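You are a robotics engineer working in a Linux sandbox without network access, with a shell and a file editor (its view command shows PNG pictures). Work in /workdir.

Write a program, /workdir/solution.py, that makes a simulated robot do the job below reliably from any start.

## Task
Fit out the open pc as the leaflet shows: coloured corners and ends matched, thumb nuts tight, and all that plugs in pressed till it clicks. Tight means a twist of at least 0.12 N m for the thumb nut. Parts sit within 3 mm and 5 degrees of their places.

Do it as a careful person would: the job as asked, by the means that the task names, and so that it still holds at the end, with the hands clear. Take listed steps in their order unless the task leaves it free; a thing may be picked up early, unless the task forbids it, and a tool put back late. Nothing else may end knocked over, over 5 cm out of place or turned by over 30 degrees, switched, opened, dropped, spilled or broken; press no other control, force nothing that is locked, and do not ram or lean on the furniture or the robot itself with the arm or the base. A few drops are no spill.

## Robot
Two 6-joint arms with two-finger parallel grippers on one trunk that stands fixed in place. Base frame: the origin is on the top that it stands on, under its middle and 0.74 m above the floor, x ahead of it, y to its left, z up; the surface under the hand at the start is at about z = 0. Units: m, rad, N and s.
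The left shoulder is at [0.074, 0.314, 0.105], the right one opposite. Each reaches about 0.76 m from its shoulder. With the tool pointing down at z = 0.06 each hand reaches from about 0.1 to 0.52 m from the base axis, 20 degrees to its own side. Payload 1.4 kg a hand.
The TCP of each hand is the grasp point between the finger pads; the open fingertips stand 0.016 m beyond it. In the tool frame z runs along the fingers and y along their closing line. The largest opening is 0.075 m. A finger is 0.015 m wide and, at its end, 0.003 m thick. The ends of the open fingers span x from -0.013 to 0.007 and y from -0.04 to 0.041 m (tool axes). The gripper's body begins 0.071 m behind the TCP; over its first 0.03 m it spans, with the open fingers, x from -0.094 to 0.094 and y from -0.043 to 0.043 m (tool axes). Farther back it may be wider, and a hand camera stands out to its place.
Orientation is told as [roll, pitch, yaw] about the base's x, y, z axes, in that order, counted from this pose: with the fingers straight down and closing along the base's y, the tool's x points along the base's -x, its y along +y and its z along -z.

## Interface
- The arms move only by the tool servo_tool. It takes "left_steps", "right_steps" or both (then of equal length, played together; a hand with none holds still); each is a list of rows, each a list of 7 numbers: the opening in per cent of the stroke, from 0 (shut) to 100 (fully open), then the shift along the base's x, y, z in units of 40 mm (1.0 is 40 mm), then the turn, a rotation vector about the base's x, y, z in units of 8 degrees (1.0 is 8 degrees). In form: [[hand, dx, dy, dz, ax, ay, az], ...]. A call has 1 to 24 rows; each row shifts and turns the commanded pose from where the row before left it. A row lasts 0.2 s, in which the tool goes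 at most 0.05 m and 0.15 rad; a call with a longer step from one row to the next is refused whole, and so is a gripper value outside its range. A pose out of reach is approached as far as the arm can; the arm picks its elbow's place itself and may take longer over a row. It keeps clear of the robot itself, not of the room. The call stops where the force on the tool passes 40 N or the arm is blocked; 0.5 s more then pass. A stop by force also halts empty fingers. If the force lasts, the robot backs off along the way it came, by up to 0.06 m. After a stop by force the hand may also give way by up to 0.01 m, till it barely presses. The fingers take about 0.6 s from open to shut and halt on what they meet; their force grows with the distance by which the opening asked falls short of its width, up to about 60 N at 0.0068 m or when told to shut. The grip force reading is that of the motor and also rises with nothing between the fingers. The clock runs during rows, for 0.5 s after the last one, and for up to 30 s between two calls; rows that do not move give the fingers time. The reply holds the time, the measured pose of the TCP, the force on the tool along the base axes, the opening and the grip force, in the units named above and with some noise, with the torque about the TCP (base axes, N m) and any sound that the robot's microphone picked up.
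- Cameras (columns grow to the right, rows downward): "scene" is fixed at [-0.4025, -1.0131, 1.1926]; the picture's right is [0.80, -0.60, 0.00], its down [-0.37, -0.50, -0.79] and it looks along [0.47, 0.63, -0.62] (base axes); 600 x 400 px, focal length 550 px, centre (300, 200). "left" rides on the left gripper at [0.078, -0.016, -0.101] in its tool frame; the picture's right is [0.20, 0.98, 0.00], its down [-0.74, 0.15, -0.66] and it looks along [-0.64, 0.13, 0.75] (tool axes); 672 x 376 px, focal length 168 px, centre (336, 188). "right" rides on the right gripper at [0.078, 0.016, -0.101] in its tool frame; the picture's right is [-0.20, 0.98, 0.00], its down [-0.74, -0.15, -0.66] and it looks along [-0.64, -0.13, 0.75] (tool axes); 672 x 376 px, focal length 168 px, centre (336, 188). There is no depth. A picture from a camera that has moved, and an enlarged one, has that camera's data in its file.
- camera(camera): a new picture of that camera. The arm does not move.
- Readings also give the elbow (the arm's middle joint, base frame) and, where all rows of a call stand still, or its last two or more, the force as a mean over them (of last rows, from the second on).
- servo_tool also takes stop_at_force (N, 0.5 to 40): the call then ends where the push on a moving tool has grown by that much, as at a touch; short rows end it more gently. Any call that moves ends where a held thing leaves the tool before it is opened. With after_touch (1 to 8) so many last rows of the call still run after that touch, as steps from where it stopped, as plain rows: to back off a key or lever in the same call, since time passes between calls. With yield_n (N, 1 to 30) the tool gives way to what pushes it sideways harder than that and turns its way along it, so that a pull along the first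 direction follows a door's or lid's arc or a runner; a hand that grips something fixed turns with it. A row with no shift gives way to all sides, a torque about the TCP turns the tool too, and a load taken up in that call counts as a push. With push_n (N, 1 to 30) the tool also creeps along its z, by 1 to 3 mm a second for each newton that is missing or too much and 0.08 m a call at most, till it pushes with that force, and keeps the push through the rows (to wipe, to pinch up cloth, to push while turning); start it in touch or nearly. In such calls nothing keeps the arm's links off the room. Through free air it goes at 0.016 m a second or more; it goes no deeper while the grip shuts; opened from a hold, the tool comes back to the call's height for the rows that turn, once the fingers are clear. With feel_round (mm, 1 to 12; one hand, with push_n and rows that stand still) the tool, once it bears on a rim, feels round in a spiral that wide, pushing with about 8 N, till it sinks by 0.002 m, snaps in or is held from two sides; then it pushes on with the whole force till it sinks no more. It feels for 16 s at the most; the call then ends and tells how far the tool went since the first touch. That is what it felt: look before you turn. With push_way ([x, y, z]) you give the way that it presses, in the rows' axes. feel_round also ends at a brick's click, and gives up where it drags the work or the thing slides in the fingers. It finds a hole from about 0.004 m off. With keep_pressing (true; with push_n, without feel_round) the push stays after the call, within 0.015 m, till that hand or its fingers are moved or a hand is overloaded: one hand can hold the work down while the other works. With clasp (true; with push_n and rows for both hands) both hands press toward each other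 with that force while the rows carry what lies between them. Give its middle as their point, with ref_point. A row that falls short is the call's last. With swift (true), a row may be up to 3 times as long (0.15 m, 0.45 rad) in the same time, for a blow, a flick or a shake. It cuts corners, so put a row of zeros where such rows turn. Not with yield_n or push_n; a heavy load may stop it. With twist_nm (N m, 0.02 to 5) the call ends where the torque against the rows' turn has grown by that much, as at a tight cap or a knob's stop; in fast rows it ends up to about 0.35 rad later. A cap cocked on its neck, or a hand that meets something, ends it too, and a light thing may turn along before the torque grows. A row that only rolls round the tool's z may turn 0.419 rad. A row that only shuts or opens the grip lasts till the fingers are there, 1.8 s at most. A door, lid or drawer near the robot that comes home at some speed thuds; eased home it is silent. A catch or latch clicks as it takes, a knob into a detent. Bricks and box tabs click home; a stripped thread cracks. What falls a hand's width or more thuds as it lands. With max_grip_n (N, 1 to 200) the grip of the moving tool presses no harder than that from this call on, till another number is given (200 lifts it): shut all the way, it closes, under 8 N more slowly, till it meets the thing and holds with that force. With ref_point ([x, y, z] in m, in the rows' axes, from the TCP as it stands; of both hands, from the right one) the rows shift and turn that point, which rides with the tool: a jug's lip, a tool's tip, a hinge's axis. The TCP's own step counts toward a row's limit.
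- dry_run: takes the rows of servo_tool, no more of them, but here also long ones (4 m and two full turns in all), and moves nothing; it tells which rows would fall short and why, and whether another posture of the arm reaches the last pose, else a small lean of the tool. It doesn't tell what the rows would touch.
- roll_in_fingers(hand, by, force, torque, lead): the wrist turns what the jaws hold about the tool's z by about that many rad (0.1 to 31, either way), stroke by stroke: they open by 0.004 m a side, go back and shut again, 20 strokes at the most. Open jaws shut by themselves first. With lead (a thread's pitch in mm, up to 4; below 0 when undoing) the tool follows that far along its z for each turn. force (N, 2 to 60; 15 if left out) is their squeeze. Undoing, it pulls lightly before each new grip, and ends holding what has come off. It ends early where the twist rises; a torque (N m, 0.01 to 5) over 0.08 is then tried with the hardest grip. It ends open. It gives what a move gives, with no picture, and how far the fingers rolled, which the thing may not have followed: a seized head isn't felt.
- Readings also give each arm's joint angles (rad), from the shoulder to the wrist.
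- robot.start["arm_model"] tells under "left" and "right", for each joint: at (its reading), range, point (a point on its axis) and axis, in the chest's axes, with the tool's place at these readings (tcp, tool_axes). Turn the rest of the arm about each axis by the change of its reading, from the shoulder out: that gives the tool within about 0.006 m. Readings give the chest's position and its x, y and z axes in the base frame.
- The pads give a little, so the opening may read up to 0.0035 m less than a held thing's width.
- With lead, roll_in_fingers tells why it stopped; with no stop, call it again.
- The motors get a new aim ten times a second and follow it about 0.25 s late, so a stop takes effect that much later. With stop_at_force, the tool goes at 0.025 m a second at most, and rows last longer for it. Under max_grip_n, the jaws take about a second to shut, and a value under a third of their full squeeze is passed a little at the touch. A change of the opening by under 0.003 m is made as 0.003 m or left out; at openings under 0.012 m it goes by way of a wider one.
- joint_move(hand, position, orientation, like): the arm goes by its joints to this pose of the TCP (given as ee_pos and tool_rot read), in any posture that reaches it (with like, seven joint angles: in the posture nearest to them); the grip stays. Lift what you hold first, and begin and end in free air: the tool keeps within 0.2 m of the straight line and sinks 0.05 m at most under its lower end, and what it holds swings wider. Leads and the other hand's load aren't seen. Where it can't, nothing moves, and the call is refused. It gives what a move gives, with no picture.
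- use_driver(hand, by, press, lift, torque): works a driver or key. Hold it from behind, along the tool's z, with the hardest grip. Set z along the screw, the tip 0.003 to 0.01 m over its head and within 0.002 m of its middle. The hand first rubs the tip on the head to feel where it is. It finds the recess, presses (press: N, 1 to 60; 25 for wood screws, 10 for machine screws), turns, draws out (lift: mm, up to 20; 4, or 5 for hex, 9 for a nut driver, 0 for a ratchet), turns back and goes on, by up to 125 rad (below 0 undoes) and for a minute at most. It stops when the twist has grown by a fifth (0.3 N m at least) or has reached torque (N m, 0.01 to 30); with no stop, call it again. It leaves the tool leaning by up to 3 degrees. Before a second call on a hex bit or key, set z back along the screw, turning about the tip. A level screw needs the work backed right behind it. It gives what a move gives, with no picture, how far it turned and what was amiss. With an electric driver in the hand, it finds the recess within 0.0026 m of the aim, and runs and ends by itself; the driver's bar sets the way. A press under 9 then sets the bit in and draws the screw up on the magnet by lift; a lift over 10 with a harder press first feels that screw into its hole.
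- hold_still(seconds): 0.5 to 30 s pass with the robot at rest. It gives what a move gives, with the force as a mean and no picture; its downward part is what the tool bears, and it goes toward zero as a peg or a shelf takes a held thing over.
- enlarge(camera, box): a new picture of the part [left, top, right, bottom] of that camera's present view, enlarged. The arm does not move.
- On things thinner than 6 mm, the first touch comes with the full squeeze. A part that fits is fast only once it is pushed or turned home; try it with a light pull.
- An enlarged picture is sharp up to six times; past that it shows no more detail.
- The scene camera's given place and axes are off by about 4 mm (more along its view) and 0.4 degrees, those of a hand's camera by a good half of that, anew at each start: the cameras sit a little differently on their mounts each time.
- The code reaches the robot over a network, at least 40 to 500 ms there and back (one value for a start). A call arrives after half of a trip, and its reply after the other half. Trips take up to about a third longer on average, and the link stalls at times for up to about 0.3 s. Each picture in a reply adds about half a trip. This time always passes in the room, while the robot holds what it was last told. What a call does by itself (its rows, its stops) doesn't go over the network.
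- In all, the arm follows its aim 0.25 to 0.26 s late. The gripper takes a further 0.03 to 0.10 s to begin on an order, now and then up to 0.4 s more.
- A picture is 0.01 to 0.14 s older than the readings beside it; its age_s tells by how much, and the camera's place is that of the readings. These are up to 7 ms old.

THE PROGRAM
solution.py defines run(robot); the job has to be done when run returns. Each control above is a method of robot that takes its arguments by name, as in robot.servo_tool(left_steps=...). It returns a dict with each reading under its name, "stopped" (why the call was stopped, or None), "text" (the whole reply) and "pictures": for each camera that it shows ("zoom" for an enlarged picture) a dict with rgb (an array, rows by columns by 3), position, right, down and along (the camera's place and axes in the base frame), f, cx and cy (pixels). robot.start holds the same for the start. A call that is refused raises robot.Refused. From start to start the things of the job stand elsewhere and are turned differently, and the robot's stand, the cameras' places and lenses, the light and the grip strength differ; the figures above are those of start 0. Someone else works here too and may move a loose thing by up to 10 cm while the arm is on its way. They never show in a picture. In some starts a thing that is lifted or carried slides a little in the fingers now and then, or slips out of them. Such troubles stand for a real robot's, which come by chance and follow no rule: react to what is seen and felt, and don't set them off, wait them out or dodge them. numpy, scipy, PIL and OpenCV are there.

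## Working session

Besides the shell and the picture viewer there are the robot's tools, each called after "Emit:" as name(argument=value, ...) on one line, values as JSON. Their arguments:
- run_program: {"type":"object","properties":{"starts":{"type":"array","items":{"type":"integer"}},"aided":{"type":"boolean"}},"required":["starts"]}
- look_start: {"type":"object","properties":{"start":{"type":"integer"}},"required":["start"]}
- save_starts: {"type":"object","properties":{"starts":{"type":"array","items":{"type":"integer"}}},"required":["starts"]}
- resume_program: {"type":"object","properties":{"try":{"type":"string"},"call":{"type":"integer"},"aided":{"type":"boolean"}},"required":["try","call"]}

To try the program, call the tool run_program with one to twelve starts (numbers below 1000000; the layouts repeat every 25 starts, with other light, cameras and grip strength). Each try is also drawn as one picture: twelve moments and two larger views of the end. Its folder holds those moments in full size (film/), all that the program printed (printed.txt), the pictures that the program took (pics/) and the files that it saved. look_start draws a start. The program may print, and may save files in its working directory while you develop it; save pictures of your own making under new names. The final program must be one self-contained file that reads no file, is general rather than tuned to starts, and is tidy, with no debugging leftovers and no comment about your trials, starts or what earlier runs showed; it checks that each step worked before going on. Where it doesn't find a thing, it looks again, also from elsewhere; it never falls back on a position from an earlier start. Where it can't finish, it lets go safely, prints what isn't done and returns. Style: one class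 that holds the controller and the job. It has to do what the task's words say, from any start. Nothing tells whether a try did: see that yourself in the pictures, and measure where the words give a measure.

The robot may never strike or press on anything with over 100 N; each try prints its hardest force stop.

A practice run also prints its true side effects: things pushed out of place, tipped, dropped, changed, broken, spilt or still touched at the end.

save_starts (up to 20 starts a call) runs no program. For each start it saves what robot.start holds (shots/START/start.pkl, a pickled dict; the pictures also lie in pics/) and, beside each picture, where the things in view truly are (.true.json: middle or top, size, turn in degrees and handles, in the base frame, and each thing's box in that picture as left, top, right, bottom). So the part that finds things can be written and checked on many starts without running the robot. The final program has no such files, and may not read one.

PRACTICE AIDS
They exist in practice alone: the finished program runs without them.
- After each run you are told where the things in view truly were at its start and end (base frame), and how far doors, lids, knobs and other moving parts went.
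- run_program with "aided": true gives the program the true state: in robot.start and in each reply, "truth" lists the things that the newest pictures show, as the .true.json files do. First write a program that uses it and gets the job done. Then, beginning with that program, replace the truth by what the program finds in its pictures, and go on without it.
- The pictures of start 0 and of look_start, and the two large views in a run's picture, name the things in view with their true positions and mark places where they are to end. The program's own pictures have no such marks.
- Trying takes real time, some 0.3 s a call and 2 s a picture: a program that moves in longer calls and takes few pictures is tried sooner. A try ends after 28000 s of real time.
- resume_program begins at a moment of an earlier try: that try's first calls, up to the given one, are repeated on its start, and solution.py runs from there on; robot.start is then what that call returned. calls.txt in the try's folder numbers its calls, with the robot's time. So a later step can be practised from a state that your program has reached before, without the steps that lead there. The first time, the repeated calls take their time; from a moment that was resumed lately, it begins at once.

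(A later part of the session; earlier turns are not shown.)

Emit:
run_program(starts=[62,63,64,65,66,67,68,69,70,71,72,73])

```text
start 62: the program ran to its end; ended at 3106 s after 1461 calls; force stops 0; side effects: none; picture: runs/046_start62/film.png
truly, at the start (base frame, m): processor middle [0.273, -0.089, 0.023], turned -91.0 degrees; large heat sink middle [0.106, 0.085, 0.018], turned 97.0 degrees; white case fan middle [0.267, -0.195, 0.036], turned -91.0 degrees; power supply middle [0.41, -0.04, 0.028], turned 71.0 degrees; thumb nut middle [0.489, -0.276, 0.008], turned -158.0 degrees; thumb nut middle [0.106, -0.073, 0.008], turned 91.0 degrees; thumb nut middle [0.446, -0.111, 0.008], turned 174.0 degrees; thumb nut middle [0.445, -0.167, 0.008], turned -165.0 degrees; red cooler fan middle [0.554, -0.189, 0.008], turned 113.0 degrees; small heat sink middle [0.545, -0.063, 0.01], turned 116.0 degrees; memory module middle [0.25, 0.435, 0.029], turned -90.0 degrees; memory module middle [0.294, 0.435, 0.029], turned -90.0 degrees; graphics card middle [0.393, 0.506, 0.026], turned 92.0 degrees; network card middle [0.221, 0.352, 0.015], turned -51.0 degrees; disk drive middle [0.438, 0.435, 0.046], turned -90.0 degrees; disk drive middle [0.484, 0.435, 0.046], turned -90.0 degrees
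truly, at the end (base frame, m): large heat sink middle [0.417, 0.216, 0.041], turned 91.0 degrees; white case fan middle [0.418, 0.293, 0.04], turned 1.0 degrees; power supply middle [0.426, 0.07, 0.034], turned 90.0 degrees; thumb nut middle [0.455, 0.178, 0.049], turned -30.0 degrees; thumb nut middle [0.455, 0.253, 0.049], turned 66.0 degrees; thumb nut middle [0.38, 0.253, 0.049], turned -53.0 degrees; thumb nut middle [0.38, 0.178, 0.049], turned 32.0 degrees; red cooler fan middle [0.417, 0.216, 0.059], turned -89.0 degrees; small heat sink middle [0.29, 0.137, 0.023], turned -90.0 degrees; memory module middle [0.39, 0.124, 0.033], turned 0.0 degrees; memory module middle [0.39, 0.15, 0.033], turned 0.0 degrees; graphics card middle [0.338, 0.24, 0.046], turned -90.0 degrees; network card middle [0.286, 0.268, 0.042], turned -91.0 degrees; disk drive middle [0.316, 0.088, 0.044], turned 0.0 degrees; disk drive middle [0.316, 0.052, 0.044], turned 0.0 degrees; two key cap middle [0.276, -0.392, 0.006], turned -108.0 degrees
RESULT 0.0:76 1.0:58 2.0:129 2.1:132 2.2:134 2.3:125 3.0:76 4.0:83 5.0:52 6.0:42 6.1:42 7.0:114 8.0:108 9.0:53 9.1:50 10.0:61 calls 1461 time 3106 cpu 143

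start 63: the program ran to its end; ended at 3601 s after 1523 calls; force stops 0; side effects: none; picture: runs/046_start63/film.png
truly, at the start (base frame, m): processor middle [0.188, -0.174, 0.023], turned -76.0 degrees; large heat sink middle [0.412, -0.156, 0.018], turned -97.0 degrees; white case fan middle [0.209, -0.278, 0.036], turned -76.0 degrees; power supply middle [0.533, -0.214, 0.028], turned -144.0 degrees; thumb nut middle [0.157, 0.049, 0.008], turned 142.0 degrees; thumb nut middle [0.225, -0.15, 0.016], turned 118.0 degrees; thumb nut middle [0.178, -0.055, 0.008], turned 24.0 degrees; red cooler fan middle [0.369, -0.27, 0.008], turned 154.0 degrees; small heat sink middle [0.45, -0.322, 0.01], turned -147.0 degrees; memory module middle [0.223, 0.331, 0.029], turned -92.0 degrees; memory module middle [0.267, 0.329, 0.029], turned -92.0 degrees; graphics card middle [0.515, 0.154, 0.008], turned -91.0 degrees; network card middle [0.18, 0.178, 0.006], turned -72.0 degrees; disk drive middle [0.411, 0.324, 0.046], turned -92.0 degrees; disk drive middle [0.457, 0.322, 0.046], turned -92.0 degrees; slotted foam holder middle [0.341, 0.326, 0.014], turned -92.0 degrees
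truly, at the end (base frame, m): large heat sink middle [0.416, 0.114, 0.041], turned -90.0 degrees; white case fan middle [0.417, 0.193, 0.04], turned 0.0 degrees; power supply middle [0.424, -0.03, 0.034], turned -91.0 degrees; thumb nut middle [0.38, 0.077, 0.049], turned -19.0 degrees; thumb nut middle [0.455, 0.153, 0.049], turned -156.0 degrees; thumb nut middle [0.38, 0.152, 0.049], turned -169.0 degrees; thumb nut middle [0.455, 0.078, 0.049], turned -117.0 degrees; red cooler fan middle [0.416, 0.114, 0.059], turned -180.0 degrees; small heat sink middle [0.289, 0.037, 0.023], turned -90.0 degrees; memory module middle [0.388, 0.024, 0.033], turned 0.0 degrees; memory module middle [0.39, 0.05, 0.033], turned 0.0 degrees; graphics card middle [0.337, 0.14, 0.046], turned -90.0 degrees; network card middle [0.285, 0.168, 0.042], turned -91.0 degrees; disk drive middle [0.315, -0.012, 0.044], turned 0.0 degrees; disk drive middle [0.315, -0.048, 0.044], turned 0.0 degrees; one key cap middle [0.279, -0.386, 0.006], turned -71.0 degrees
RESULT 0.0:48 1.0:56 2.0:113 2.1:122 2.2:108 2.3:180 3.0:82 4.0:53 5.0:52 6.0:161 6.1:52 7.0:74 8.0:132/1 9.0:51 9.1:53 10.0:64 calls 1523 time 3601 cpu 152

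start 64: the program ran to its end; ended at 4583 s after 1886 calls; force stops 0; side effects: none; picture: runs/046_start64/film.png
truly, at the start (base frame, m): processor middle [0.273, 0.132, 0.023], turned -89.0 degrees; large heat sink middle [0.122, 0.136, 0.018], turned -18.0 degrees; white case fan middle [0.27, 0.026, 0.036], turned -89.0 degrees; power supply middle [0.473, 0.12, 0.028], turned -24.0 degrees; thumb nut middle [0.158, 0.235, 0.008], turned 56.0 degrees; thumb nut middle [0.396, 0.136, 0.008], turned 92.0 degrees; thumb nut middle [0.151, 0.277, 0.008], turned -119.0 degrees; red cooler fan middle [0.405, 0.004, 0.008], turned 33.0 degrees; small heat sink middle [0.534, 0.017, 0.01], turned -4.0 degrees; memory module middle [0.198, 0.72, 0.029], turned -111.0 degrees; memory module middle [0.239, 0.704, 0.029], turned -111.0 degrees; graphics card middle [0.511, 0.473, 0.008], turned -90.0 degrees; network card middle [0.161, 0.433, 0.006], turned -65.0 degrees; disk drive middle [0.373, 0.652, 0.046], turned -111.0 degrees; disk drive middle [0.416, 0.635, 0.046], turned -111.0 degrees; number pad middle [0.366, -0.29, 0.008], turned -90.0 degrees
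truly, at the end (base frame, m): large heat sink middle [0.416, 0.415, 0.041], turned 90.0 degrees; white case fan middle [0.417, 0.493, 0.04], turned 0.0 degrees; power supply middle [0.425, 0.27, 0.034], turned 90.0 degrees; thumb nut middle [0.455, 0.378, 0.049], turned 122.0 degrees; thumb nut middle [0.455, 0.453, 0.049], turned -178.0 degrees; thumb nut middle [0.38, 0.453, 0.049], turned -101.0 degrees; thumb nut middle [0.38, 0.378, 0.049], turned 158.0 degrees; red cooler fan middle [0.416, 0.415, 0.059], turned 90.0 degrees; small heat sink middle [0.29, 0.337, 0.023], turned -90.0 degrees; memory module middle [0.39, 0.324, 0.032], turned 0.0 degrees; memory module middle [0.39, 0.35, 0.033], turned 0.0 degrees; graphics card middle [0.337, 0.44, 0.046], turned -90.0 degrees; network card middle [0.285, 0.468, 0.042], turned -90.0 degrees; disk drive middle [0.316, 0.252, 0.044], turned 0.0 degrees; disk drive middle [0.316, 0.288, 0.044], turned 0.0 degrees; open pc middle [0.367, 0.37, 0.02], turned -90.0 degrees
RESULT 0.0:43 1.0:53 2.0:153 2.1:142 2.2:176 2.3:215 3.0:46 4.0:82 5.0:54 6.0:92 6.1:111 7.0:186/2 8.0:147 9.0:98 9.1:100 10.0:62 calls 1886 time 4583 cpu 202

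start 65: the program ran to its end; ended at 3314 s after 1534 calls; force stops 0; side effects: none; picture: runs/046_start65/film.png
truly, at the start (base frame, m): processor middle [0.172, -0.173, 0.023], turned -51.0 degrees; large heat sink middle [0.432, -0.216, 0.018], turned 82.0 degrees; white case fan middle [0.235, -0.258, 0.036], turned -51.0 degrees; power supply middle [0.571, -0.291, 0.028], turned -91.0 degrees; thumb nut middle [0.177, 0.064, 0.008], turned -84.0 degrees; thumb nut middle [0.461, -0.109, 0.008], turned 119.0 degrees; thumb nut middle [0.508, -0.08, 0.008], turned -103.0 degrees; thumb nut middle [0.485, -0.4, 0.008], turned 17.0 degrees; red cooler fan middle [0.553, -0.201, 0.008], turned 43.0 degrees; small heat sink middle [0.151, -0.029, 0.01], turned -37.0 degrees; memory module middle [0.25, 0.335, 0.029], turned -90.0 degrees; memory module middle [0.294, 0.335, 0.029], turned -90.0 degrees; graphics card middle [0.193, 0.35, 0.008], turned 86.0 degrees; network card middle [0.57, 0.327, 0.006], turned -152.0 degrees; disk drive middle [0.438, 0.335, 0.046], turned -90.0 degrees; disk drive middle [0.484, 0.335, 0.046], turned -90.0 degrees
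truly, at the end (base frame, m): large heat sink middle [0.414, 0.115, 0.041], turned 88.0 degrees; white case fan middle [0.416, 0.192, 0.04], turned -2.0 degrees; power supply middle [0.417, -0.031, 0.034], turned -92.0 degrees; thumb nut middle [0.45, 0.076, 0.049], turned -155.0 degrees; thumb nut middle [0.452, 0.15, 0.049], turned -145.0 degrees; thumb nut middle [0.377, 0.153, 0.049], turned -69.0 degrees; thumb nut middle [0.375, 0.078, 0.049], turned 16.0 degrees; red cooler fan middle [0.414, 0.115, 0.059], turned -92.0 degrees; small heat sink middle [0.284, 0.04, 0.023], turned 88.0 degrees; memory module middle [0.384, 0.024, 0.033], turned -2.0 degrees; memory module middle [0.384, 0.05, 0.032], turned -2.0 degrees; graphics card middle [0.335, 0.141, 0.046], turned -92.0 degrees; network card middle [0.283, 0.171, 0.042], turned -92.0 degrees; disk drive middle [0.308, -0.01, 0.044], turned -2.0 degrees; disk drive middle [0.307, -0.046, 0.044], turned -2.0 degrees; one key cap middle [0.279, -0.386, 0.006], turned -71.0 degrees
RESULT 0.0:46 1.0:56 2.0:157 2.1:110 2.2:131 2.3:146 3.0:77 4.0:48 5.0:57 6.0:137 6.1:55 7.0:117 8.0:101 9.0:53 9.1:55 10.0:63 calls 1534 time 3314 cpu 148

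start 66: the program ran to its end; ended at 4080 s after 1854 calls; force stops 0; side effects: none; picture: runs/046_start66/film.png
truly, at the start (base frame, m): processor middle [0.272, 0.167, 0.023], turned -91.0 degrees; large heat sink middle [0.428, 0.149, 0.018], turned -95.0 degrees; white case fan middle [0.267, 0.061, 0.036], turned -91.0 degrees; power supply middle [0.637, 0.058, 0.028], turned -36.0 degrees; thumb nut middle [0.172, 0.45, 0.008], turned -118.0 degrees; thumb nut middle [0.093, 0.101, 0.008], turned 174.0 degrees; thumb nut middle [0.018, 0.134, 0.008], turned 142.0 degrees; thumb nut middle [0.181, 0.167, 0.008], turned 89.0 degrees; red cooler fan middle [0.39, 0.004, 0.008], turned -94.0 degrees; small heat sink middle [0.558, 0.076, 0.01], turned -75.0 degrees; memory module middle [0.249, 0.642, 0.029], turned -89.0 degrees; memory module middle [0.292, 0.643, 0.029], turned -89.0 degrees; graphics card middle [0.16, 0.511, 0.008], turned 3.0 degrees; network card middle [0.17, 0.665, 0.006], turned -163.0 degrees; disk drive middle [0.436, 0.645, 0.046], turned -89.0 degrees; disk drive middle [0.482, 0.646, 0.046], turned -89.0 degrees
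truly, at the end (base frame, m): large heat sink middle [0.418, 0.416, 0.041], turned -90.0 degrees; white case fan middle [0.418, 0.494, 0.04], turned 0.0 degrees; power supply middle [0.424, 0.27, 0.034], turned 90.0 degrees; thumb nut middle [0.38, 0.378, 0.049], turned -154.0 degrees; thumb nut middle [0.455, 0.453, 0.049], turned 11.0 degrees; thumb nut middle [0.38, 0.453, 0.049], turned 5.0 degrees; thumb nut middle [0.455, 0.378, 0.049], turned 104.0 degrees; red cooler fan middle [0.418, 0.416, 0.059], turned -180.0 degrees; small heat sink middle [0.29, 0.337, 0.023], turned 90.0 degrees; memory module middle [0.39, 0.35, 0.032], turned 0.0 degrees; memory module middle [0.39, 0.324, 0.032], turned 0.0 degrees; graphics card middle [0.338, 0.44, 0.046], turned -90.0 degrees; network card middle [0.285, 0.468, 0.042], turned -90.0 degrees; disk drive middle [0.316, 0.288, 0.044], turned 1.0 degrees; disk drive middle [0.316, 0.252, 0.044], turned 0.0 degrees; open pc middle [0.368, 0.37, 0.02], turned -90.0 degrees
RESULT 0.0:40 1.0:58 2.0:248/2 2.1:115 2.2:168 2.3:154 3.0:49 4.0:77 5.0:96 6.0:94 6.1:105 7.0:108 8.0:103 9.0:103 9.1:106 10.0:104 calls 1854 time 4080 cpu 167

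start 67: the program ran to its end; ended at 4018 s after 1936 calls; force stops 1, the hardest at 41 N; side effects: none; picture: runs/046_start67/film.png
truly, at the start (base frame, m): processor middle [0.261, -0.354, 0.023], turned -90.0 degrees; large heat sink middle [0.402, -0.383, 0.018], turned 85.0 degrees; white case fan middle [0.257, -0.46, 0.036], turned -90.0 degrees; power supply middle [0.499, -0.39, 0.028], turned 1.0 degrees; thumb nut middle [0.257, -0.293, 0.011], turned 64.0 degrees; thumb nut middle [0.176, -0.217, 0.008], turned 131.0 degrees; thumb nut middle [0.182, -0.422, 0.008], turned 136.0 degrees; thumb nut middle [0.164, -0.274, 0.008], turned 65.0 degrees; red cooler fan middle [0.437, -0.511, 0.008], turned 151.0 degrees; small heat sink middle [0.621, -0.379, 0.01], turned -144.0 degrees; memory module middle [0.254, 0.165, 0.029], turned -95.0 degrees; memory module middle [0.297, 0.161, 0.029], turned -95.0 degrees; graphics card middle [0.168, 0.039, 0.008], turned 25.0 degrees; network card middle [0.165, 0.182, 0.006], turned 1.0 degrees; disk drive middle [0.441, 0.148, 0.046], turned -95.0 degrees; disk drive middle [0.487, 0.143, 0.046], turned -95.0 degrees
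truly, at the end (base frame, m): large heat sink middle [0.417, -0.084, 0.041], turned 90.0 degrees; white case fan middle [0.418, -0.006, 0.04], turned 0.0 degrees; power supply middle [0.425, -0.23, 0.034], turned 90.0 degrees; thumb nut middle [0.455, -0.047, 0.049], turned 101.0 degrees; thumb nut middle [0.455, -0.122, 0.049], turned -49.0 degrees; thumb nut middle [0.38, -0.122, 0.049], turned 68.0 degrees; thumb nut middle [0.38, -0.047, 0.049], turned -52.0 degrees; red cooler fan middle [0.417, -0.084, 0.059], turned 91.0 degrees; small heat sink middle [0.29, -0.163, 0.023], turned -90.0 degrees; memory module middle [0.389, -0.176, 0.032], turned 0.0 degrees; memory module middle [0.39, -0.15, 0.032], turned 0.0 degrees; graphics card middle [0.337, -0.06, 0.046], turned -90.0 degrees; network card middle [0.285, -0.032, 0.042], turned -90.0 degrees; disk drive middle [0.316, -0.212, 0.044], turned 1.0 degrees; disk drive middle [0.316, -0.248, 0.044], turned 0.0 degrees; purple usb lead middle [0.212, 0.46, 0.003]
RESULT 0.0:53 1.0:64 2.0:252/1 2.1:140 2.2:122 2.3:159 3.0:113/1 4.0:87 5.0:55 6.0:106 6.1:95 7.0:154/1 8.0:82 9.0:110 9.1:155 10.0:64 calls 1936 time 4018 cpu 197

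start 68: the program ran to its end; ended at 4001 s after 1850 calls; force stops 0; side effects: none; picture: runs/046_start68/film.png
truly, at the start (base frame, m): processor middle [0.182, 0.026, 0.023], turned -87.0 degrees; large heat sink middle [0.411, 0.034, 0.018], turned -82.0 degrees; white case fan middle [0.183, -0.08, 0.036], turned -87.0 degrees; power supply middle [0.505, 0.052, 0.028], turned 1.0 degrees; thumb nut middle [0.154, 0.318, 0.008], turned -46.0 degrees; thumb nut middle [0.348, -0.113, 0.008], turned -127.0 degrees; thumb nut middle [0.498, 0.134, 0.008], turned 100.0 degrees; thumb nut middle [0.163, 0.247, 0.008], turned -133.0 degrees; red cooler fan middle [0.535, -0.115, 0.008], turned -48.0 degrees; small heat sink middle [0.572, -0.005, 0.01], turned -8.0 degrees; memory module middle [0.133, 0.514, 0.029], turned -91.0 degrees; memory module middle [0.177, 0.513, 0.029], turned -91.0 degrees; graphics card middle [0.092, 0.596, 0.013], turned -127.0 degrees; network card middle [0.218, 0.516, 0.039], turned -91.0 degrees; disk drive middle [0.321, 0.51, 0.046], turned -91.0 degrees; disk drive middle [0.367, 0.509, 0.046], turned -91.0 degrees
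truly, at the end (base frame, m): large heat sink middle [0.418, 0.316, 0.041], turned -90.0 degrees; white case fan middle [0.417, 0.393, 0.04], turned -180.0 degrees; power supply middle [0.425, 0.17, 0.034], turned 90.0 degrees; thumb nut middle [0.38, 0.278, 0.049], turned -74.0 degrees; thumb nut middle [0.455, 0.352, 0.049], turned -147.0 degrees; thumb nut middle [0.38, 0.353, 0.049], turned -69.0 degrees; thumb nut middle [0.455, 0.277, 0.049], turned -59.0 degrees; red cooler fan middle [0.418, 0.316, 0.059], turned 90.0 degrees; memory module middle [0.39, 0.25, 0.033], turned 0.0 degrees; memory module middle [0.39, 0.224, 0.033], turned 0.0 degrees; graphics card middle [0.338, 0.34, 0.046], turned -90.0 degrees; network card middle [0.286, 0.368, 0.042], turned -90.0 degrees; disk drive middle [0.316, 0.152, 0.044], turned 0.0 degrees; disk drive middle [0.316, 0.188, 0.044], turned 0.0 degrees; slotted foam holder middle [0.252, 0.512, 0.014], turned -91.0 degrees; number pad middle [0.366, -0.39, 0.008], turned -90.0 degrees
RESULT 0.0:43 1.0:57 2.0:128 2.1:168 2.2:170 2.3:212/1 3.0:91/1 4.0:158/1 5.0:58 6.0:91 6.1:110 7.0:58 8.0:132/1 9.0:52 9.1:120 10.0:78 calls 1850 time 4001 cpu 254

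start 69: the program ran to its end; ended at 3404 s after 1586 calls; force stops 0; side effects: none; picture: runs/046_start69/film.png
truly, at the start (base frame, m): large heat sink middle [0.418, -0.194, 0.018], turned -87.0 degrees; white case fan middle [0.257, -0.26, 0.036], turned -90.0 degrees; power supply middle [0.52, -0.332, 0.028], turned -94.0 degrees; thumb nut middle [0.203, 0.039, 0.008], turned -9.0 degrees; thumb nut middle [0.515, 0.033, 0.008], turned 89.0 degrees; thumb nut middle [0.191, -0.347, 0.008], turned 36.0 degrees; thumb nut middle [0.328, -0.144, 0.015], turned 2.0 degrees; small heat sink middle [0.619, -0.231, 0.01], turned -169.0 degrees; memory module middle [0.218, 0.352, 0.029], turned -79.0 degrees; memory module middle [0.261, 0.36, 0.029], turned -79.0 degrees; graphics card middle [0.355, 0.379, 0.043], turned -79.0 degrees; network card middle [0.175, 0.117, 0.006], turned -79.0 degrees; disk drive middle [0.403, 0.387, 0.046], turned -79.0 degrees; disk drive middle [0.448, 0.395, 0.046], turned -79.0 degrees; plus key cap middle [0.424, -0.381, 0.006], turned -82.0 degrees; slotted foam holder middle [0.334, 0.374, 0.014], turned -79.0 degrees
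truly, at the end (base frame, m): large heat sink middle [0.417, 0.117, 0.041], turned 90.0 degrees; white case fan middle [0.417, 0.194, 0.04], turned 0.0 degrees; power supply middle [0.426, -0.029, 0.034], turned -90.0 degrees; thumb nut middle [0.455, 0.154, 0.049], turned -66.0 degrees; thumb nut middle [0.381, 0.078, 0.049], turned 75.0 degrees; thumb nut middle [0.38, 0.153, 0.049], turned -60.0 degrees; thumb nut middle [0.456, 0.079, 0.049], turned -54.0 degrees; red cooler fan middle [0.417, 0.117, 0.059], turned 1.0 degrees; small heat sink middle [0.29, 0.037, 0.023], turned 91.0 degrees; memory module middle [0.39, 0.025, 0.033], turned 0.0 degrees; memory module middle [0.391, 0.051, 0.033], turned 0.0 degrees; graphics card middle [0.338, 0.14, 0.046], turned -89.0 degrees; network card middle [0.286, 0.168, 0.042], turned -90.0 degrees; disk drive middle [0.317, -0.011, 0.044], turned 1.0 degrees; disk drive middle [0.317, -0.047, 0.044], turned 0.0 degrees; three key cap middle [0.279, -0.436, 0.006], turned -68.0 degrees
RESULT 0.0:51 1.0:138/1 2.0:248/2 2.1:114 2.2:129 2.3:131 3.0:81 4.0:79 5.0:56 6.0:50 6.1:58 7.0:80 8.0:47 9.0:54 9.1:52 10.0:94 calls 1586 time 3404 cpu 175

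start 70: the program ran to its end; ended at 3928 s after 1711 calls; force stops 0; side effects: none; picture: runs/046_start70/film.png
truly, at the start (base frame, m): processor middle [0.185, -0.052, 0.023], turned -106.0 degrees; large heat sink middle [0.432, -0.041, 0.018], turned 175.0 degrees; white case fan middle [0.153, -0.153, 0.036], turned -106.0 degrees; power supply middle [0.579, -0.107, 0.028], turned -100.0 degrees; thumb nut middle [0.214, 0.114, 0.008], turned -118.0 degrees; thumb nut middle [0.294, -0.251, 0.008], turned 163.0 degrees; thumb nut middle [0.341, -0.079, 0.008], turned -83.0 degrees; red cooler fan middle [0.384, -0.215, 0.008], turned 142.0 degrees; small heat sink middle [0.302, -0.172, 0.01], turned 151.0 degrees; memory module middle [0.259, 0.507, 0.029], turned -105.0 degrees; memory module middle [0.302, 0.496, 0.029], turned -105.0 degrees; graphics card middle [0.582, 0.467, 0.012], turned -52.0 degrees; network card middle [0.444, 0.558, 0.013], turned -32.0 degrees; disk drive middle [0.441, 0.46, 0.046], turned -105.0 degrees; disk drive middle [0.485, 0.449, 0.046], turned -105.0 degrees; plus key cap middle [0.424, -0.281, 0.006], turned -82.0 degrees
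truly, at the end (base frame, m): large heat sink middle [0.417, 0.215, 0.041], turned -90.0 degrees; white case fan middle [0.418, 0.293, 0.04], turned 0.0 degrees; power supply middle [0.425, 0.07, 0.034], turned -90.0 degrees; thumb nut middle [0.455, 0.177, 0.049], turned -146.0 degrees; thumb nut middle [0.38, 0.252, 0.049], turned -57.0 degrees; thumb nut middle [0.38, 0.177, 0.049], turned 29.0 degrees; thumb nut middle [0.455, 0.252, 0.049], turned 30.0 degrees; red cooler fan middle [0.417, 0.215, 0.059], turned 90.0 degrees; memory module middle [0.39, 0.15, 0.033], turned 0.0 degrees; memory module middle [0.39, 0.124, 0.032], turned 0.0 degrees; graphics card middle [0.338, 0.24, 0.046], turned -90.0 degrees; network card middle [0.286, 0.268, 0.042], turned -90.0 degrees; disk drive middle [0.315, 0.088, 0.044], turned 0.0 degrees; disk drive middle [0.315, 0.052, 0.044], turned 0.0 degrees; two key cap middle [0.276, -0.392, 0.006], turned -108.0 degrees; three key cap middle [0.279, -0.336, 0.006], turned -68.0 degrees
RESULT 0.0:49 1.0:54 2.0:137 2.1:173 2.2:142 2.3:159 3.0:52 4.0:53 5.0:53 6.0:116 6.1:97 7.0:107 8.0:113 9.0:104 9.1:105 10.0:73 calls 1711 time 3928 cpu 162

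start 71: the program ran to its end; ended at 3053 s after 1420 calls; force stops 0; side effects: none; picture: runs/046_start71/film.png
truly, at the start (base frame, m): processor middle [0.246, -0.26, 0.023], turned -86.0 degrees; large heat sink middle [0.399, -0.24, 0.018], turned -83.0 degrees; white case fan middle [0.25, -0.366, 0.036], turned -86.0 degrees; power supply middle [0.5, -0.257, 0.028], turned -3.0 degrees; thumb nut middle [0.139, -0.247, 0.008], turned 131.0 degrees; thumb nut middle [0.308, -0.399, 0.016], turned -30.0 degrees; thumb nut middle [0.639, -0.331, 0.008], turned -146.0 degrees; thumb nut middle [0.32, -0.466, 0.008], turned -65.0 degrees; red cooler fan middle [0.397, -0.402, 0.008], turned 159.0 degrees; small heat sink middle [0.525, -0.358, 0.01], turned -151.0 degrees; memory module middle [0.184, 0.248, 0.029], turned -86.0 degrees; memory module middle [0.228, 0.251, 0.029], turned -86.0 degrees; graphics card middle [0.288, 0.356, 0.038], turned -102.0 degrees; network card middle [0.481, 0.322, 0.006], turned -151.0 degrees; disk drive middle [0.371, 0.262, 0.046], turned -86.0 degrees; disk drive middle [0.417, 0.266, 0.046], turned -86.0 degrees
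truly, at the end (base frame, m): large heat sink middle [0.418, 0.016, 0.041], turned -89.0 degrees; white case fan middle [0.418, 0.093, 0.04], turned 0.0 degrees; power supply middle [0.425, -0.13, 0.034], turned 90.0 degrees; thumb nut middle [0.456, 0.053, 0.049], turned 148.0 degrees; thumb nut middle [0.456, -0.022, 0.049], turned -64.0 degrees; thumb nut middle [0.381, 0.053, 0.049], turned -46.0 degrees; thumb nut middle [0.381, -0.022, 0.049], turned -18.0 degrees; red cooler fan middle [0.418, 0.016, 0.059], turned -180.0 degrees; small heat sink middle [0.29, -0.063, 0.023], turned -90.0 degrees; memory module middle [0.39, -0.076, 0.033], turned 0.0 degrees; memory module middle [0.39, -0.05, 0.033], turned 0.0 degrees; graphics card middle [0.338, 0.04, 0.046], turned -90.0 degrees; network card middle [0.286, 0.068, 0.042], turned -90.0 degrees; disk drive middle [0.316, -0.112, 0.044], turned 0.0 degrees; disk drive middle [0.316, -0.148, 0.044], turned 0.0 degrees; one key cap middle [0.279, -0.486, 0.006], turned -71.0 degrees
RESULT 0.0:69 1.0:52 2.0:122 2.1:154 2.2:125 2.3:122 3.0:45 4.0:74 5.0:61 6.0:56 6.1:77 7.0:100 8.0:60 9.0:55 9.1:60 10.0:62 calls 1420 time 3053 cpu 137

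start 72: the program ran to its end; ended at 3671 s after 1647 calls; force stops 1, the hardest at 40 N; side effects: none; picture: runs/046_start72/film.png
truly, at the start (base frame, m): processor middle [0.275, -0.087, 0.023], turned -90.0 degrees; large heat sink middle [0.427, -0.069, 0.018], turned -78.0 degrees; white case fan middle [0.271, -0.193, 0.036], turned -90.0 degrees; power supply middle [0.572, -0.124, 0.028], turned 93.0 degrees; thumb nut middle [0.115, -0.071, 0.008], turned -63.0 degrees; thumb nut middle [0.222, 0.161, 0.008], turned 46.0 degrees; thumb nut middle [0.51, 0.028, 0.008], turned 26.0 degrees; thumb nut middle [0.448, -0.222, 0.008], turned -166.0 degrees; red cooler fan middle [0.156, 0.089, 0.008], turned 76.0 degrees; small heat sink middle [0.465, -0.154, 0.01], turned -179.0 degrees; memory module middle [0.259, 0.475, 0.029], turned -90.0 degrees; memory module middle [0.303, 0.475, 0.029], turned -90.0 degrees; graphics card middle [0.189, 0.432, 0.008], turned 97.0 degrees; network card middle [0.18, 0.282, 0.006], turned -125.0 degrees; disk drive middle [0.447, 0.476, 0.046], turned -90.0 degrees; disk drive middle [0.493, 0.477, 0.046], turned -90.0 degrees
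truly, at the end (base frame, m): large heat sink middle [0.417, 0.216, 0.041], turned -90.0 degrees; white case fan middle [0.417, 0.294, 0.04], turned 0.0 degrees; power supply middle [0.425, 0.07, 0.034], turned 90.0 degrees; thumb nut middle [0.455, 0.178, 0.049], turned -60.0 degrees; thumb nut middle [0.455, 0.253, 0.049], turned -149.0 degrees; thumb nut middle [0.38, 0.253, 0.049], turned 34.0 degrees; thumb nut middle [0.38, 0.178, 0.049], turned 25.0 degrees; red cooler fan middle [0.417, 0.216, 0.059], turned -180.0 degrees; small heat sink middle [0.29, 0.137, 0.023], turned 90.0 degrees; memory module middle [0.389, 0.124, 0.033], turned 0.0 degrees; memory module middle [0.39, 0.15, 0.033], turned 0.0 degrees; graphics card middle [0.338, 0.24, 0.046], turned -90.0 degrees; network card middle [0.286, 0.268, 0.042], turned -91.0 degrees; disk drive middle [0.316, 0.088, 0.044], turned 0.0 degrees; disk drive middle [0.316, 0.052, 0.044], turned 0.0 degrees; two key cap middle [0.276, -0.392, 0.006], turned -108.0 degrees
RESULT 0.0:38 1.0:58 2.0:104 2.1:147 2.2:258 2.3:142 3.0:38 4.0:80 5.0:50 6.0:164/1 6.1:46 7.0:93 8.0:114 9.0:71 9.1:54 10.0:68 calls 1647 time 3671 cpu 152

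start 73: the program ran to its end; ended at 3642 s after 1694 calls; force stops 0; side effects: none; picture: runs/046_start73/film.png
truly, at the start (base frame, m): large heat sink middle [0.406, -0.156, 0.018], turned -71.0 degrees; white case fan middle [0.253, -0.265, 0.036], turned -90.0 degrees; power supply middle [0.561, -0.239, 0.028], turned 144.0 degrees; thumb nut middle [0.187, 0.08, 0.008], turned -140.0 degrees; thumb nut middle [0.475, -0.245, 0.008], turned -157.0 degrees; thumb nut middle [0.126, -0.144, 0.008], turned -14.0 degrees; thumb nut middle [0.18, -0.017, 0.008], turned 154.0 degrees; red cooler fan middle [0.382, -0.263, 0.008], turned -90.0 degrees; small heat sink middle [0.445, -0.338, 0.01], turned 175.0 degrees; memory module middle [0.276, 0.363, 0.029], turned -89.0 degrees; memory module middle [0.32, 0.364, 0.029], turned -89.0 degrees; graphics card middle [0.389, 0.234, 0.024], turned 0.0 degrees; network card middle [0.165, 0.311, 0.006], turned 171.0 degrees; disk drive middle [0.463, 0.367, 0.046], turned -89.0 degrees; disk drive middle [0.509, 0.367, 0.046], turned -89.0 degrees; slotted foam holder middle [0.394, 0.365, 0.014], turned -89.0 degrees
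truly, at the end (base frame, m): large heat sink middle [0.417, 0.116, 0.041], turned -89.0 degrees; white case fan middle [0.418, 0.194, 0.04], turned 0.0 degrees; power supply middle [0.425, -0.029, 0.034], turned 90.0 degrees; thumb nut middle [0.38, 0.078, 0.049], turned 26.0 degrees; thumb nut middle [0.38, 0.153, 0.049], turned -56.0 degrees; thumb nut middle [0.455, 0.079, 0.049], turned -151.0 degrees; thumb nut middle [0.455, 0.154, 0.049], turned -101.0 degrees; red cooler fan middle [0.417, 0.116, 0.059], turned -90.0 degrees; memory module middle [0.39, 0.025, 0.033], turned 0.0 degrees; memory module middle [0.39, 0.051, 0.032], turned 0.0 degrees; graphics card middle [0.337, 0.14, 0.046], turned -90.0 degrees; network card middle [0.285, 0.169, 0.042], turned -91.0 degrees; disk drive middle [0.316, -0.011, 0.044], turned 0.0 degrees; disk drive middle [0.316, -0.047, 0.044], turned 0.0 degrees; three key cap middle [0.279, -0.436, 0.006], turned -68.0 degrees; one key cap middle [0.279, -0.386, 0.006], turned -71.0 degrees
RESULT 0.0:51 1.0:69 2.0:144/2 2.1:135/1 2.2:132 2.3:131 3.0:81 4.0:45 5.0:53 6.0:105 6.1:134/1 7.0:134 8.0:194/1 9.0:47 9.1:52 10.0:64 calls 1694 time 3642 cpu 194
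```

```bash
cd /workdir; ls runs/046_start62 | grep -v "^v0\|^v1\|^state" ; grep -h "Trying again\|FAILED\|HEARD\|STOPPED\|PC MOVED\|While\|stays as" runs/046_*/log.txt | cut -c1-170
```

```text
calls.txt
film
film.png
log.txt
map.png
pics
printed.txt
raw.pk
solution.py
stockviews.pk
views.pk
[369] STOPPED stopped in row 20 (left hand): the torque grew by the amount asked; the commanded pose is now the measured one
[375] STOPPED stopped in row 4 (left hand): the torque grew by the amount asked; the commanded pose is now the measured one
[501] STOPPED stopped in row 12 (left hand): the torque grew by the amount asked; the commanded pose is now the measured one
[506] STOPPED stopped in row 4 (left hand): the torque grew by the amount asked; the commanded pose is now the measured one
[637] STOPPED stopped in row 21 (left hand): the torque grew by the amount asked; the commanded pose is now the measured one
[641] STOPPED stopped in row 4 (left hand): the torque grew by the amount asked; the commanded pose is now the measured one
[763] STOPPED stopped in row 21 (left hand): the torque grew by the amount asked; the commanded pose is now the measured one
[766] STOPPED stopped in row 4 (left hand): the torque grew by the amount asked; the commanded pose is now the measured one
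[1022] STOPPED stopped in row 2 (left hand): it sank and bears again, or is held from two sides; the commanded pose is now the measured one
[1064] STOPPED stopped in row 2 (left hand): it sank and bears again, or is held from two sides; the commanded pose is now the measured one
[319] STOPPED stopped in row 14 (left hand): the torque grew by the amount asked; the commanded pose is now the measured one
[325] STOPPED stopped in row 2 (left hand): the torque grew by the amount asked; the commanded pose is now the measured one
[439] STOPPED stopped in row 4 (left hand): the torque grew by the amount asked; the commanded pose is now the measured one
[447] STOPPED stopped in row 2 (left hand): the torque grew by the amount asked; the commanded pose is now the measured one
[552] STOPPED stopped in row 22 (left hand): the torque grew by the amount asked; the commanded pose is now the measured one
[555] STOPPED stopped in row 4 (left hand): the torque grew by the amount asked; the commanded pose is now the measured one
[732] STOPPED stopped in row 21 (left hand): the torque grew by the amount asked; the commanded pose is now the measured one
[735] STOPPED stopped in row 4 (left hand): the torque grew by the amount asked; the commanded pose is now the measured one
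Trying again: there is no clear way for the left arm.
[248] PC MOVED [ 0.   0.   0.1 -2.9  3.2  0. ]
[354] STOPPED stopped in row 15 (left hand): the torque grew by the amount asked; the commanded pose is now the measured one
[360] STOPPED stopped in row 4 (left hand): the torque grew by the amount asked; the commanded pose is now the measured one
[454] PC MOVED [ 0.   0.   0.2  9.  -2.   0. ]
[496] STOPPED stopped in row 20 (left hand): the torque grew by the amount asked; the commanded pose is now the measured one
[501] STOPPED stopped in row 4 (left hand): the torque grew by the amount asked; the commanded pose is now the measured one
[508] PC MOVED [ 0.   0.  -0.1 -4.5 -0.2  0. ]
[609] PC MOVED [ 0.   0.   0.  -4.4 -0.2  0. ]
[674] STOPPED stopped in row 20 (left hand): the torque grew by the amount asked; the commanded pose is now the measured one
[677] STOPPED stopped in row 4 (left hand): the torque grew by the amount asked; the commanded pose is now the measured one
[890] STOPPED stopped in row 21 (left hand): the torque grew by the amount asked; the commanded pose is now the measured one
[893] STOPPED stopped in row 4 (left hand): the torque grew by the amount asked; the commanded pose is now the measured one
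[1170] STOPPED stopped in row 2 (left hand): it sank and bears again, or is held from two sides; the commanded pose is now the measured one
Trying again: the network card was missed by the fingers.
Trying again: the network card was missed by the fingers.
[366] STOPPED stopped in row 15 (left hand): the torque grew by the amount asked; the commanded pose is now the measured one
[370] STOPPED stopped in row 4 (left hand): the torque grew by the amount asked; the commanded pose is now the measured one
[476] STOPPED stopped in row 4 (left hand): the torque grew by the amount asked; the commanded pose is now the measured one
[479] STOPPED stopped in row 4 (left hand): the torque grew by the amount asked; the commanded pose is now the measured one
[608] STOPPED stopped in row 20 (left hand): the torque grew by the amount asked; the commanded pose is now the measured one
[611] STOPPED stopped in row 4 (left hand): the torque grew by the amount asked; the commanded pose is now the measured one
[752] STOPPED stopped in row 21 (left hand): the torque grew by the amount asked; the commanded pose is now the measured one
[757] STOPPED stopped in row 4 (left hand): the torque grew by the amount asked; the commanded pose is now the measured one
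[1074] PC MOVED [ 0.   0.  -1.3 -4.1 -0.4  0. ]
[256] PC MOVED [ 0.   0.  -0.3  6.1 -1.4  0. ]
Trying again: the thumb nut has shifted in the fingers.
[304] PC MOVED [ 0.   0.   0.3 -6.1 -0.9  0. ]
Trying again: the thumb nut has shifted in the fingers.
[451] STOPPED stopped in row 16 (left hand): the torque grew by the amount asked; the commanded pose is now the measured one
[457] STOPPED stopped in row 4 (left hand): the torque grew by the amount asked; the commanded pose is now the measured one
[500] PC MOVED [ 0.   0.   0.2 -2.2  4.2  0. ]
[569] STOPPED stopped in row 21 (left hand): the torque grew by the amount asked; the commanded pose is now the measured one
[572] STOPPED stopped in row 4 (left hand): the torque grew by the amount asked; the commanded pose is now the measured one
[737] STOPPED stopped in row 21 (left hand): the torque grew by the amount asked; the commanded pose is now the measured one
[740] STOPPED stopped in row 4 (left hand): the torque grew by the amount asked; the commanded pose is now the measured one
[892] STOPPED stopped in row 22 (left hand): the torque grew by the amount asked; the commanded pose is now the measured one
[895] STOPPED stopped in row 4 (left hand): the torque grew by the amount asked; the commanded pose is now the measured one
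[283] PC MOVED [  0.    0.   -0.4  -1.9 -21.4   0. ]
[287] PC MOVED [ 0.   0.   0.4 -0.6 15.   0. ]
[302] PC MOVED [  0.    0.    0.1   0.7 -12.    0. ]
[318] PC MOVED [ 0.   0.  -0.3  0.9  7.3  0. ]
[322] PC MOVED [ 0.   0.  -0.1 -1.5 10.4  0. ]
Trying again: the thumb nut does not sit well.
[475] STOPPED stopped in row 4 (right hand): the torque grew by the amount asked; the commanded pose is now the measured one
[480] STOPPED stopped in row 4 (right hand): the torque grew by the amount asked; the commanded pose is now the measured one
[537] PC MOVED [0.  0.  0.4 2.7 2.6 0. ]
[611] STOPPED stopped in row 14 (right hand): the torque grew by the amount asked; the commanded pose is now the measured one
[619] STOPPED stopped in row 3 (right hand): the torque grew by the amount asked; the commanded pose is now the measured one
[739] STOPPED stopped in row 21 (right hand): the torque grew by the amount asked; the commanded pose is now the measured one
[742] STOPPED stopped in row 4 (right hand): the torque grew by the amount asked; the commanded pose is now the measured one
[895] STOPPED stopped in row 22 (right hand): the torque grew by the amount asked; the commanded pose is now the measured one
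[901] STOPPED stopped in row 4 (right hand): the torque grew by the amount asked; the commanded pose is now the measured one
[957] PC MOVED [ 0.   0.  -0.1  5.5  0.8  0. ]
[971] PC MOVED [ 0.   0.   0.5 -6.9 -1.3  0. ]
Trying again: the red cooler fan does not go home.
[1444] STOPPED stopped in row 4 (right hand): the force on the tool passed its limit at 41 N (the readings are from after the stop); the commanded pose is now the measure
Trying again: the network card does not go home.
[1893] PC MOVED [ 0.   0.  -0.3 -0.8 -3.5  0. ]
[263] PC MOVED [ 0.   0.   0.2 -3.4  2.6  0. ]
[336] STOPPED stopped in row 22 (left hand): the torque grew by the amount asked; the commanded pose is now the measured one
[339] STOPPED stopped in row 4 (left hand): the torque grew by the amount asked; the commanded pose is now the measured one
[449] PC MOVED [ 0.   0.  -0.3  3.9 -0.5  0. ]
[501] STOPPED stopped in row 20 (left hand): the torque grew by the amount asked; the commanded pose is now the measured one
[506] STOPPED stopped in row 4 (left hand): the torque grew by the amount asked; the commanded pose is now the measured one
[672] STOPPED stopped in row 21 (left hand): the torque grew by the amount asked; the commanded pose is now the measured one
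[677] STOPPED stopped in row 3 (left hand): the torque grew by the amount asked; the commanded pose is now the measured one
Trying again: the thumb nut is not where it was.
[884] STOPPED stopped in row 21 (left hand): the torque grew by the amount asked; the commanded pose is now the measured one
[889] STOPPED stopped in row 4 (left hand): the torque grew by the amount asked; the commanded pose is now the measured one
Trying again: the red cooler fan is not where it was.
Trying again: the right arm is at the end of its reach.
[1129] PC MOVED [ 0.   0.   0.2  0.4 -3.7  0. ]
[1172] PC MOVED [ 0.   0.  -0.1 -3.9  2.9  0. ]
[1290] STOPPED stopped in row 2 (left hand): it sank and bears again, or is held from two sides; the commanded pose is now the measured one
[1451] PC MOVED [ 0.   0.  -0.2  0.1 -4.4  0. ]
Trying again: there is no clear way for the left arm.
[1639] PC MOVED [0.  0.  0.2 3.4 2.4 0. ]
Trying again: the large heat sink is not where it was.
Trying again: the thumb nut is not where it was.
Trying again: the thumb nut was missed by the fingers.
[542] STOPPED stopped in row 14 (left hand): the torque grew by the amount asked; the commanded pose is now the measured one
[547] STOPPED stopped in row 4 (left hand): the torque grew by the amount asked; the commanded pose is now the measured one
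[657] STOPPED stopped in row 15 (left hand): the torque grew by the amount asked; the commanded pose is now the measured one
[661] STOPPED stopped in row 4 (left hand): the torque grew by the amount asked; the commanded pose is now the measured one
[786] STOPPED stopped in row 21 (left hand): the torque grew by the amount asked; the commanded pose is now the measured one
[789] STOPPED stopped in row 4 (left hand): the torque grew by the amount asked; the commanded pose is now the measured one
[916] STOPPED stopped in row 21 (left hand): the torque grew by the amount asked; the commanded pose is now the measured one
[920] STOPPED stopped in row 3 (left hand): the torque grew by the amount asked; the commanded pose is now the measured one
[1116] PC MOVED [ 0.   0.   0.5 -1.1  3.6  0. ]
[1401] PC MOVED [ 0.   0.  -0.1  2.  -4.1  0. ]
[347] STOPPED stopped in row 16 (left hand): the torque grew by the amount asked; the commanded pose is now the measured one
[350] STOPPED stopped in row 4 (left hand): the torque grew by the amount asked; the commanded pose is now the measured one
[513] STOPPED stopped in row 6 (left hand): the torque grew by the amount asked; the commanded pose is now the measured one
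[522] STOPPED stopped in row 4 (left hand): the torque grew by the amount asked; the commanded pose is now the measured one
[662] STOPPED stopped in row 21 (left hand): the torque grew by the amount asked; the commanded pose is now the measured one
[665] STOPPED stopped in row 4 (left hand): the torque grew by the amount asked; the commanded pose is now the measured one
[821] STOPPED stopped in row 22 (left hand): the torque grew by the amount asked; the commanded pose is now the measured one
[824] STOPPED stopped in row 4 (left hand): the torque grew by the amount asked; the commanded pose is now the measured one
[352] STOPPED stopped in row 11 (right hand): the torque grew by the amount asked; the commanded pose is now the measured one
[355] STOPPED stopped in row 4 (right hand): the torque grew by the amount asked; the commanded pose is now the measured one
[501] STOPPED stopped in row 6 (left hand): the torque grew by the amount asked; the commanded pose is now the measured one
[509] STOPPED stopped in row 4 (left hand): the torque grew by the amount asked; the commanded pose is now the measured one
[630] STOPPED stopped in row 20 (left hand): the torque grew by the amount asked; the commanded pose is now the measured one
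[634] STOPPED stopped in row 4 (left hand): the torque grew by the amount asked; the commanded pose is now the measured one
[753] STOPPED stopped in row 20 (right hand): the torque grew by the amount asked; the commanded pose is now the measured one
[756] STOPPED stopped in row 5 (right hand): the torque grew by the amount asked; the commanded pose is now the measured one
[994] STOPPED stopped in row 4 (left hand): the arm was blocked; the commanded pose is now the measured one
[1072] STOPPED stopped in row 2 (left hand): it sank and bears again, or is held from two sides; the commanded pose is now the measured one
[304] STOPPED stopped in row 22 (left hand): the torque grew by the amount asked; the commanded pose is now the measured one
[308] STOPPED stopped in row 4 (left hand): the torque grew by the amount asked; the commanded pose is now the measured one
[451] STOPPED stopped in row 16 (left hand): the torque grew by the amount asked; the commanded pose is now the measured one
[454] STOPPED stopped in row 4 (left hand): the torque grew by the amount asked; the commanded pose is now the measured one
[656] PC MOVED [ 0.   0.   0.5 -2.5  2.6  0. ]
[668] PC MOVED [ 0.   0.  -0.5  0.9 -3.8  0. ]
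[708] STOPPED stopped in row 21 (left hand): the torque grew by the amount asked; the commanded pose is now the measured one
[713] STOPPED stopped in row 4 (left hand): the torque grew by the amount asked; the commanded pose is now the measured one
[852] STOPPED stopped in row 21 (left hand): the torque grew by the amount asked; the commanded pose is now the measured one
[855] STOPPED stopped in row 4 (left hand): the torque grew by the amount asked; the commanded pose is now the measured one
[1144] STOPPED stopped in row 4 (left hand): the force on the tool passed its limit at 40 N (the readings are from after the stop); the commanded pose is now the measured
Trying again: the memory module does not go home.
[1236] STOPPED stopped in row 2 (left hand): it sank and bears again, or is held from two sides; the commanded pose is now the measured one
Trying again: the right arm was held up (right hand out of reach, approached as far as the arm can).
Trying again: the right arm was held up (right hand out of reach, approached as far as the arm can).
[369] STOPPED stopped in row 14 (left hand): the torque grew by the amount asked; the commanded pose is now the measured one
[373] STOPPED stopped in row 4 (left hand): the torque grew by the amount asked; the commanded pose is now the measured one
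Trying again: the right arm was held up (right hand out of reach, approached as far as the arm can).
[418] PC MOVED [ 0.   0.   0.4 -1.4  3.3  0. ]
[502] STOPPED stopped in row 6 (left hand): the torque grew by the amount asked; the commanded pose is now the measured one
[507] STOPPED stopped in row 4 (left hand): the torque grew by the amount asked; the commanded pose is now the measured one
[595] PC MOVED [ 0.   0.  -1.  -2.7 -4.8  0. ]
[637] STOPPED stopped in row 21 (left hand): the torque grew by the amount asked; the commanded pose is now the measured one
[640] STOPPED stopped in row 4 (left hand): the torque grew by the amount asked; the commanded pose is now the measured one
[689] PC MOVED [0.  0.  0.7 4.  1.8 0. ]
[766] STOPPED stopped in row 21 (left hand): the torque grew by the amount asked; the commanded pose is now the measured one
[771] STOPPED stopped in row 4 (left hand): the torque grew by the amount asked; the commanded pose is now the measured one
[1122] STOPPED stopped in row 5 (left hand): the arm was blocked; the commanded pose is now the measured one
Trying again: the memory module does not go home.
Trying again: the graphics card lies where no grip was found for it.
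```

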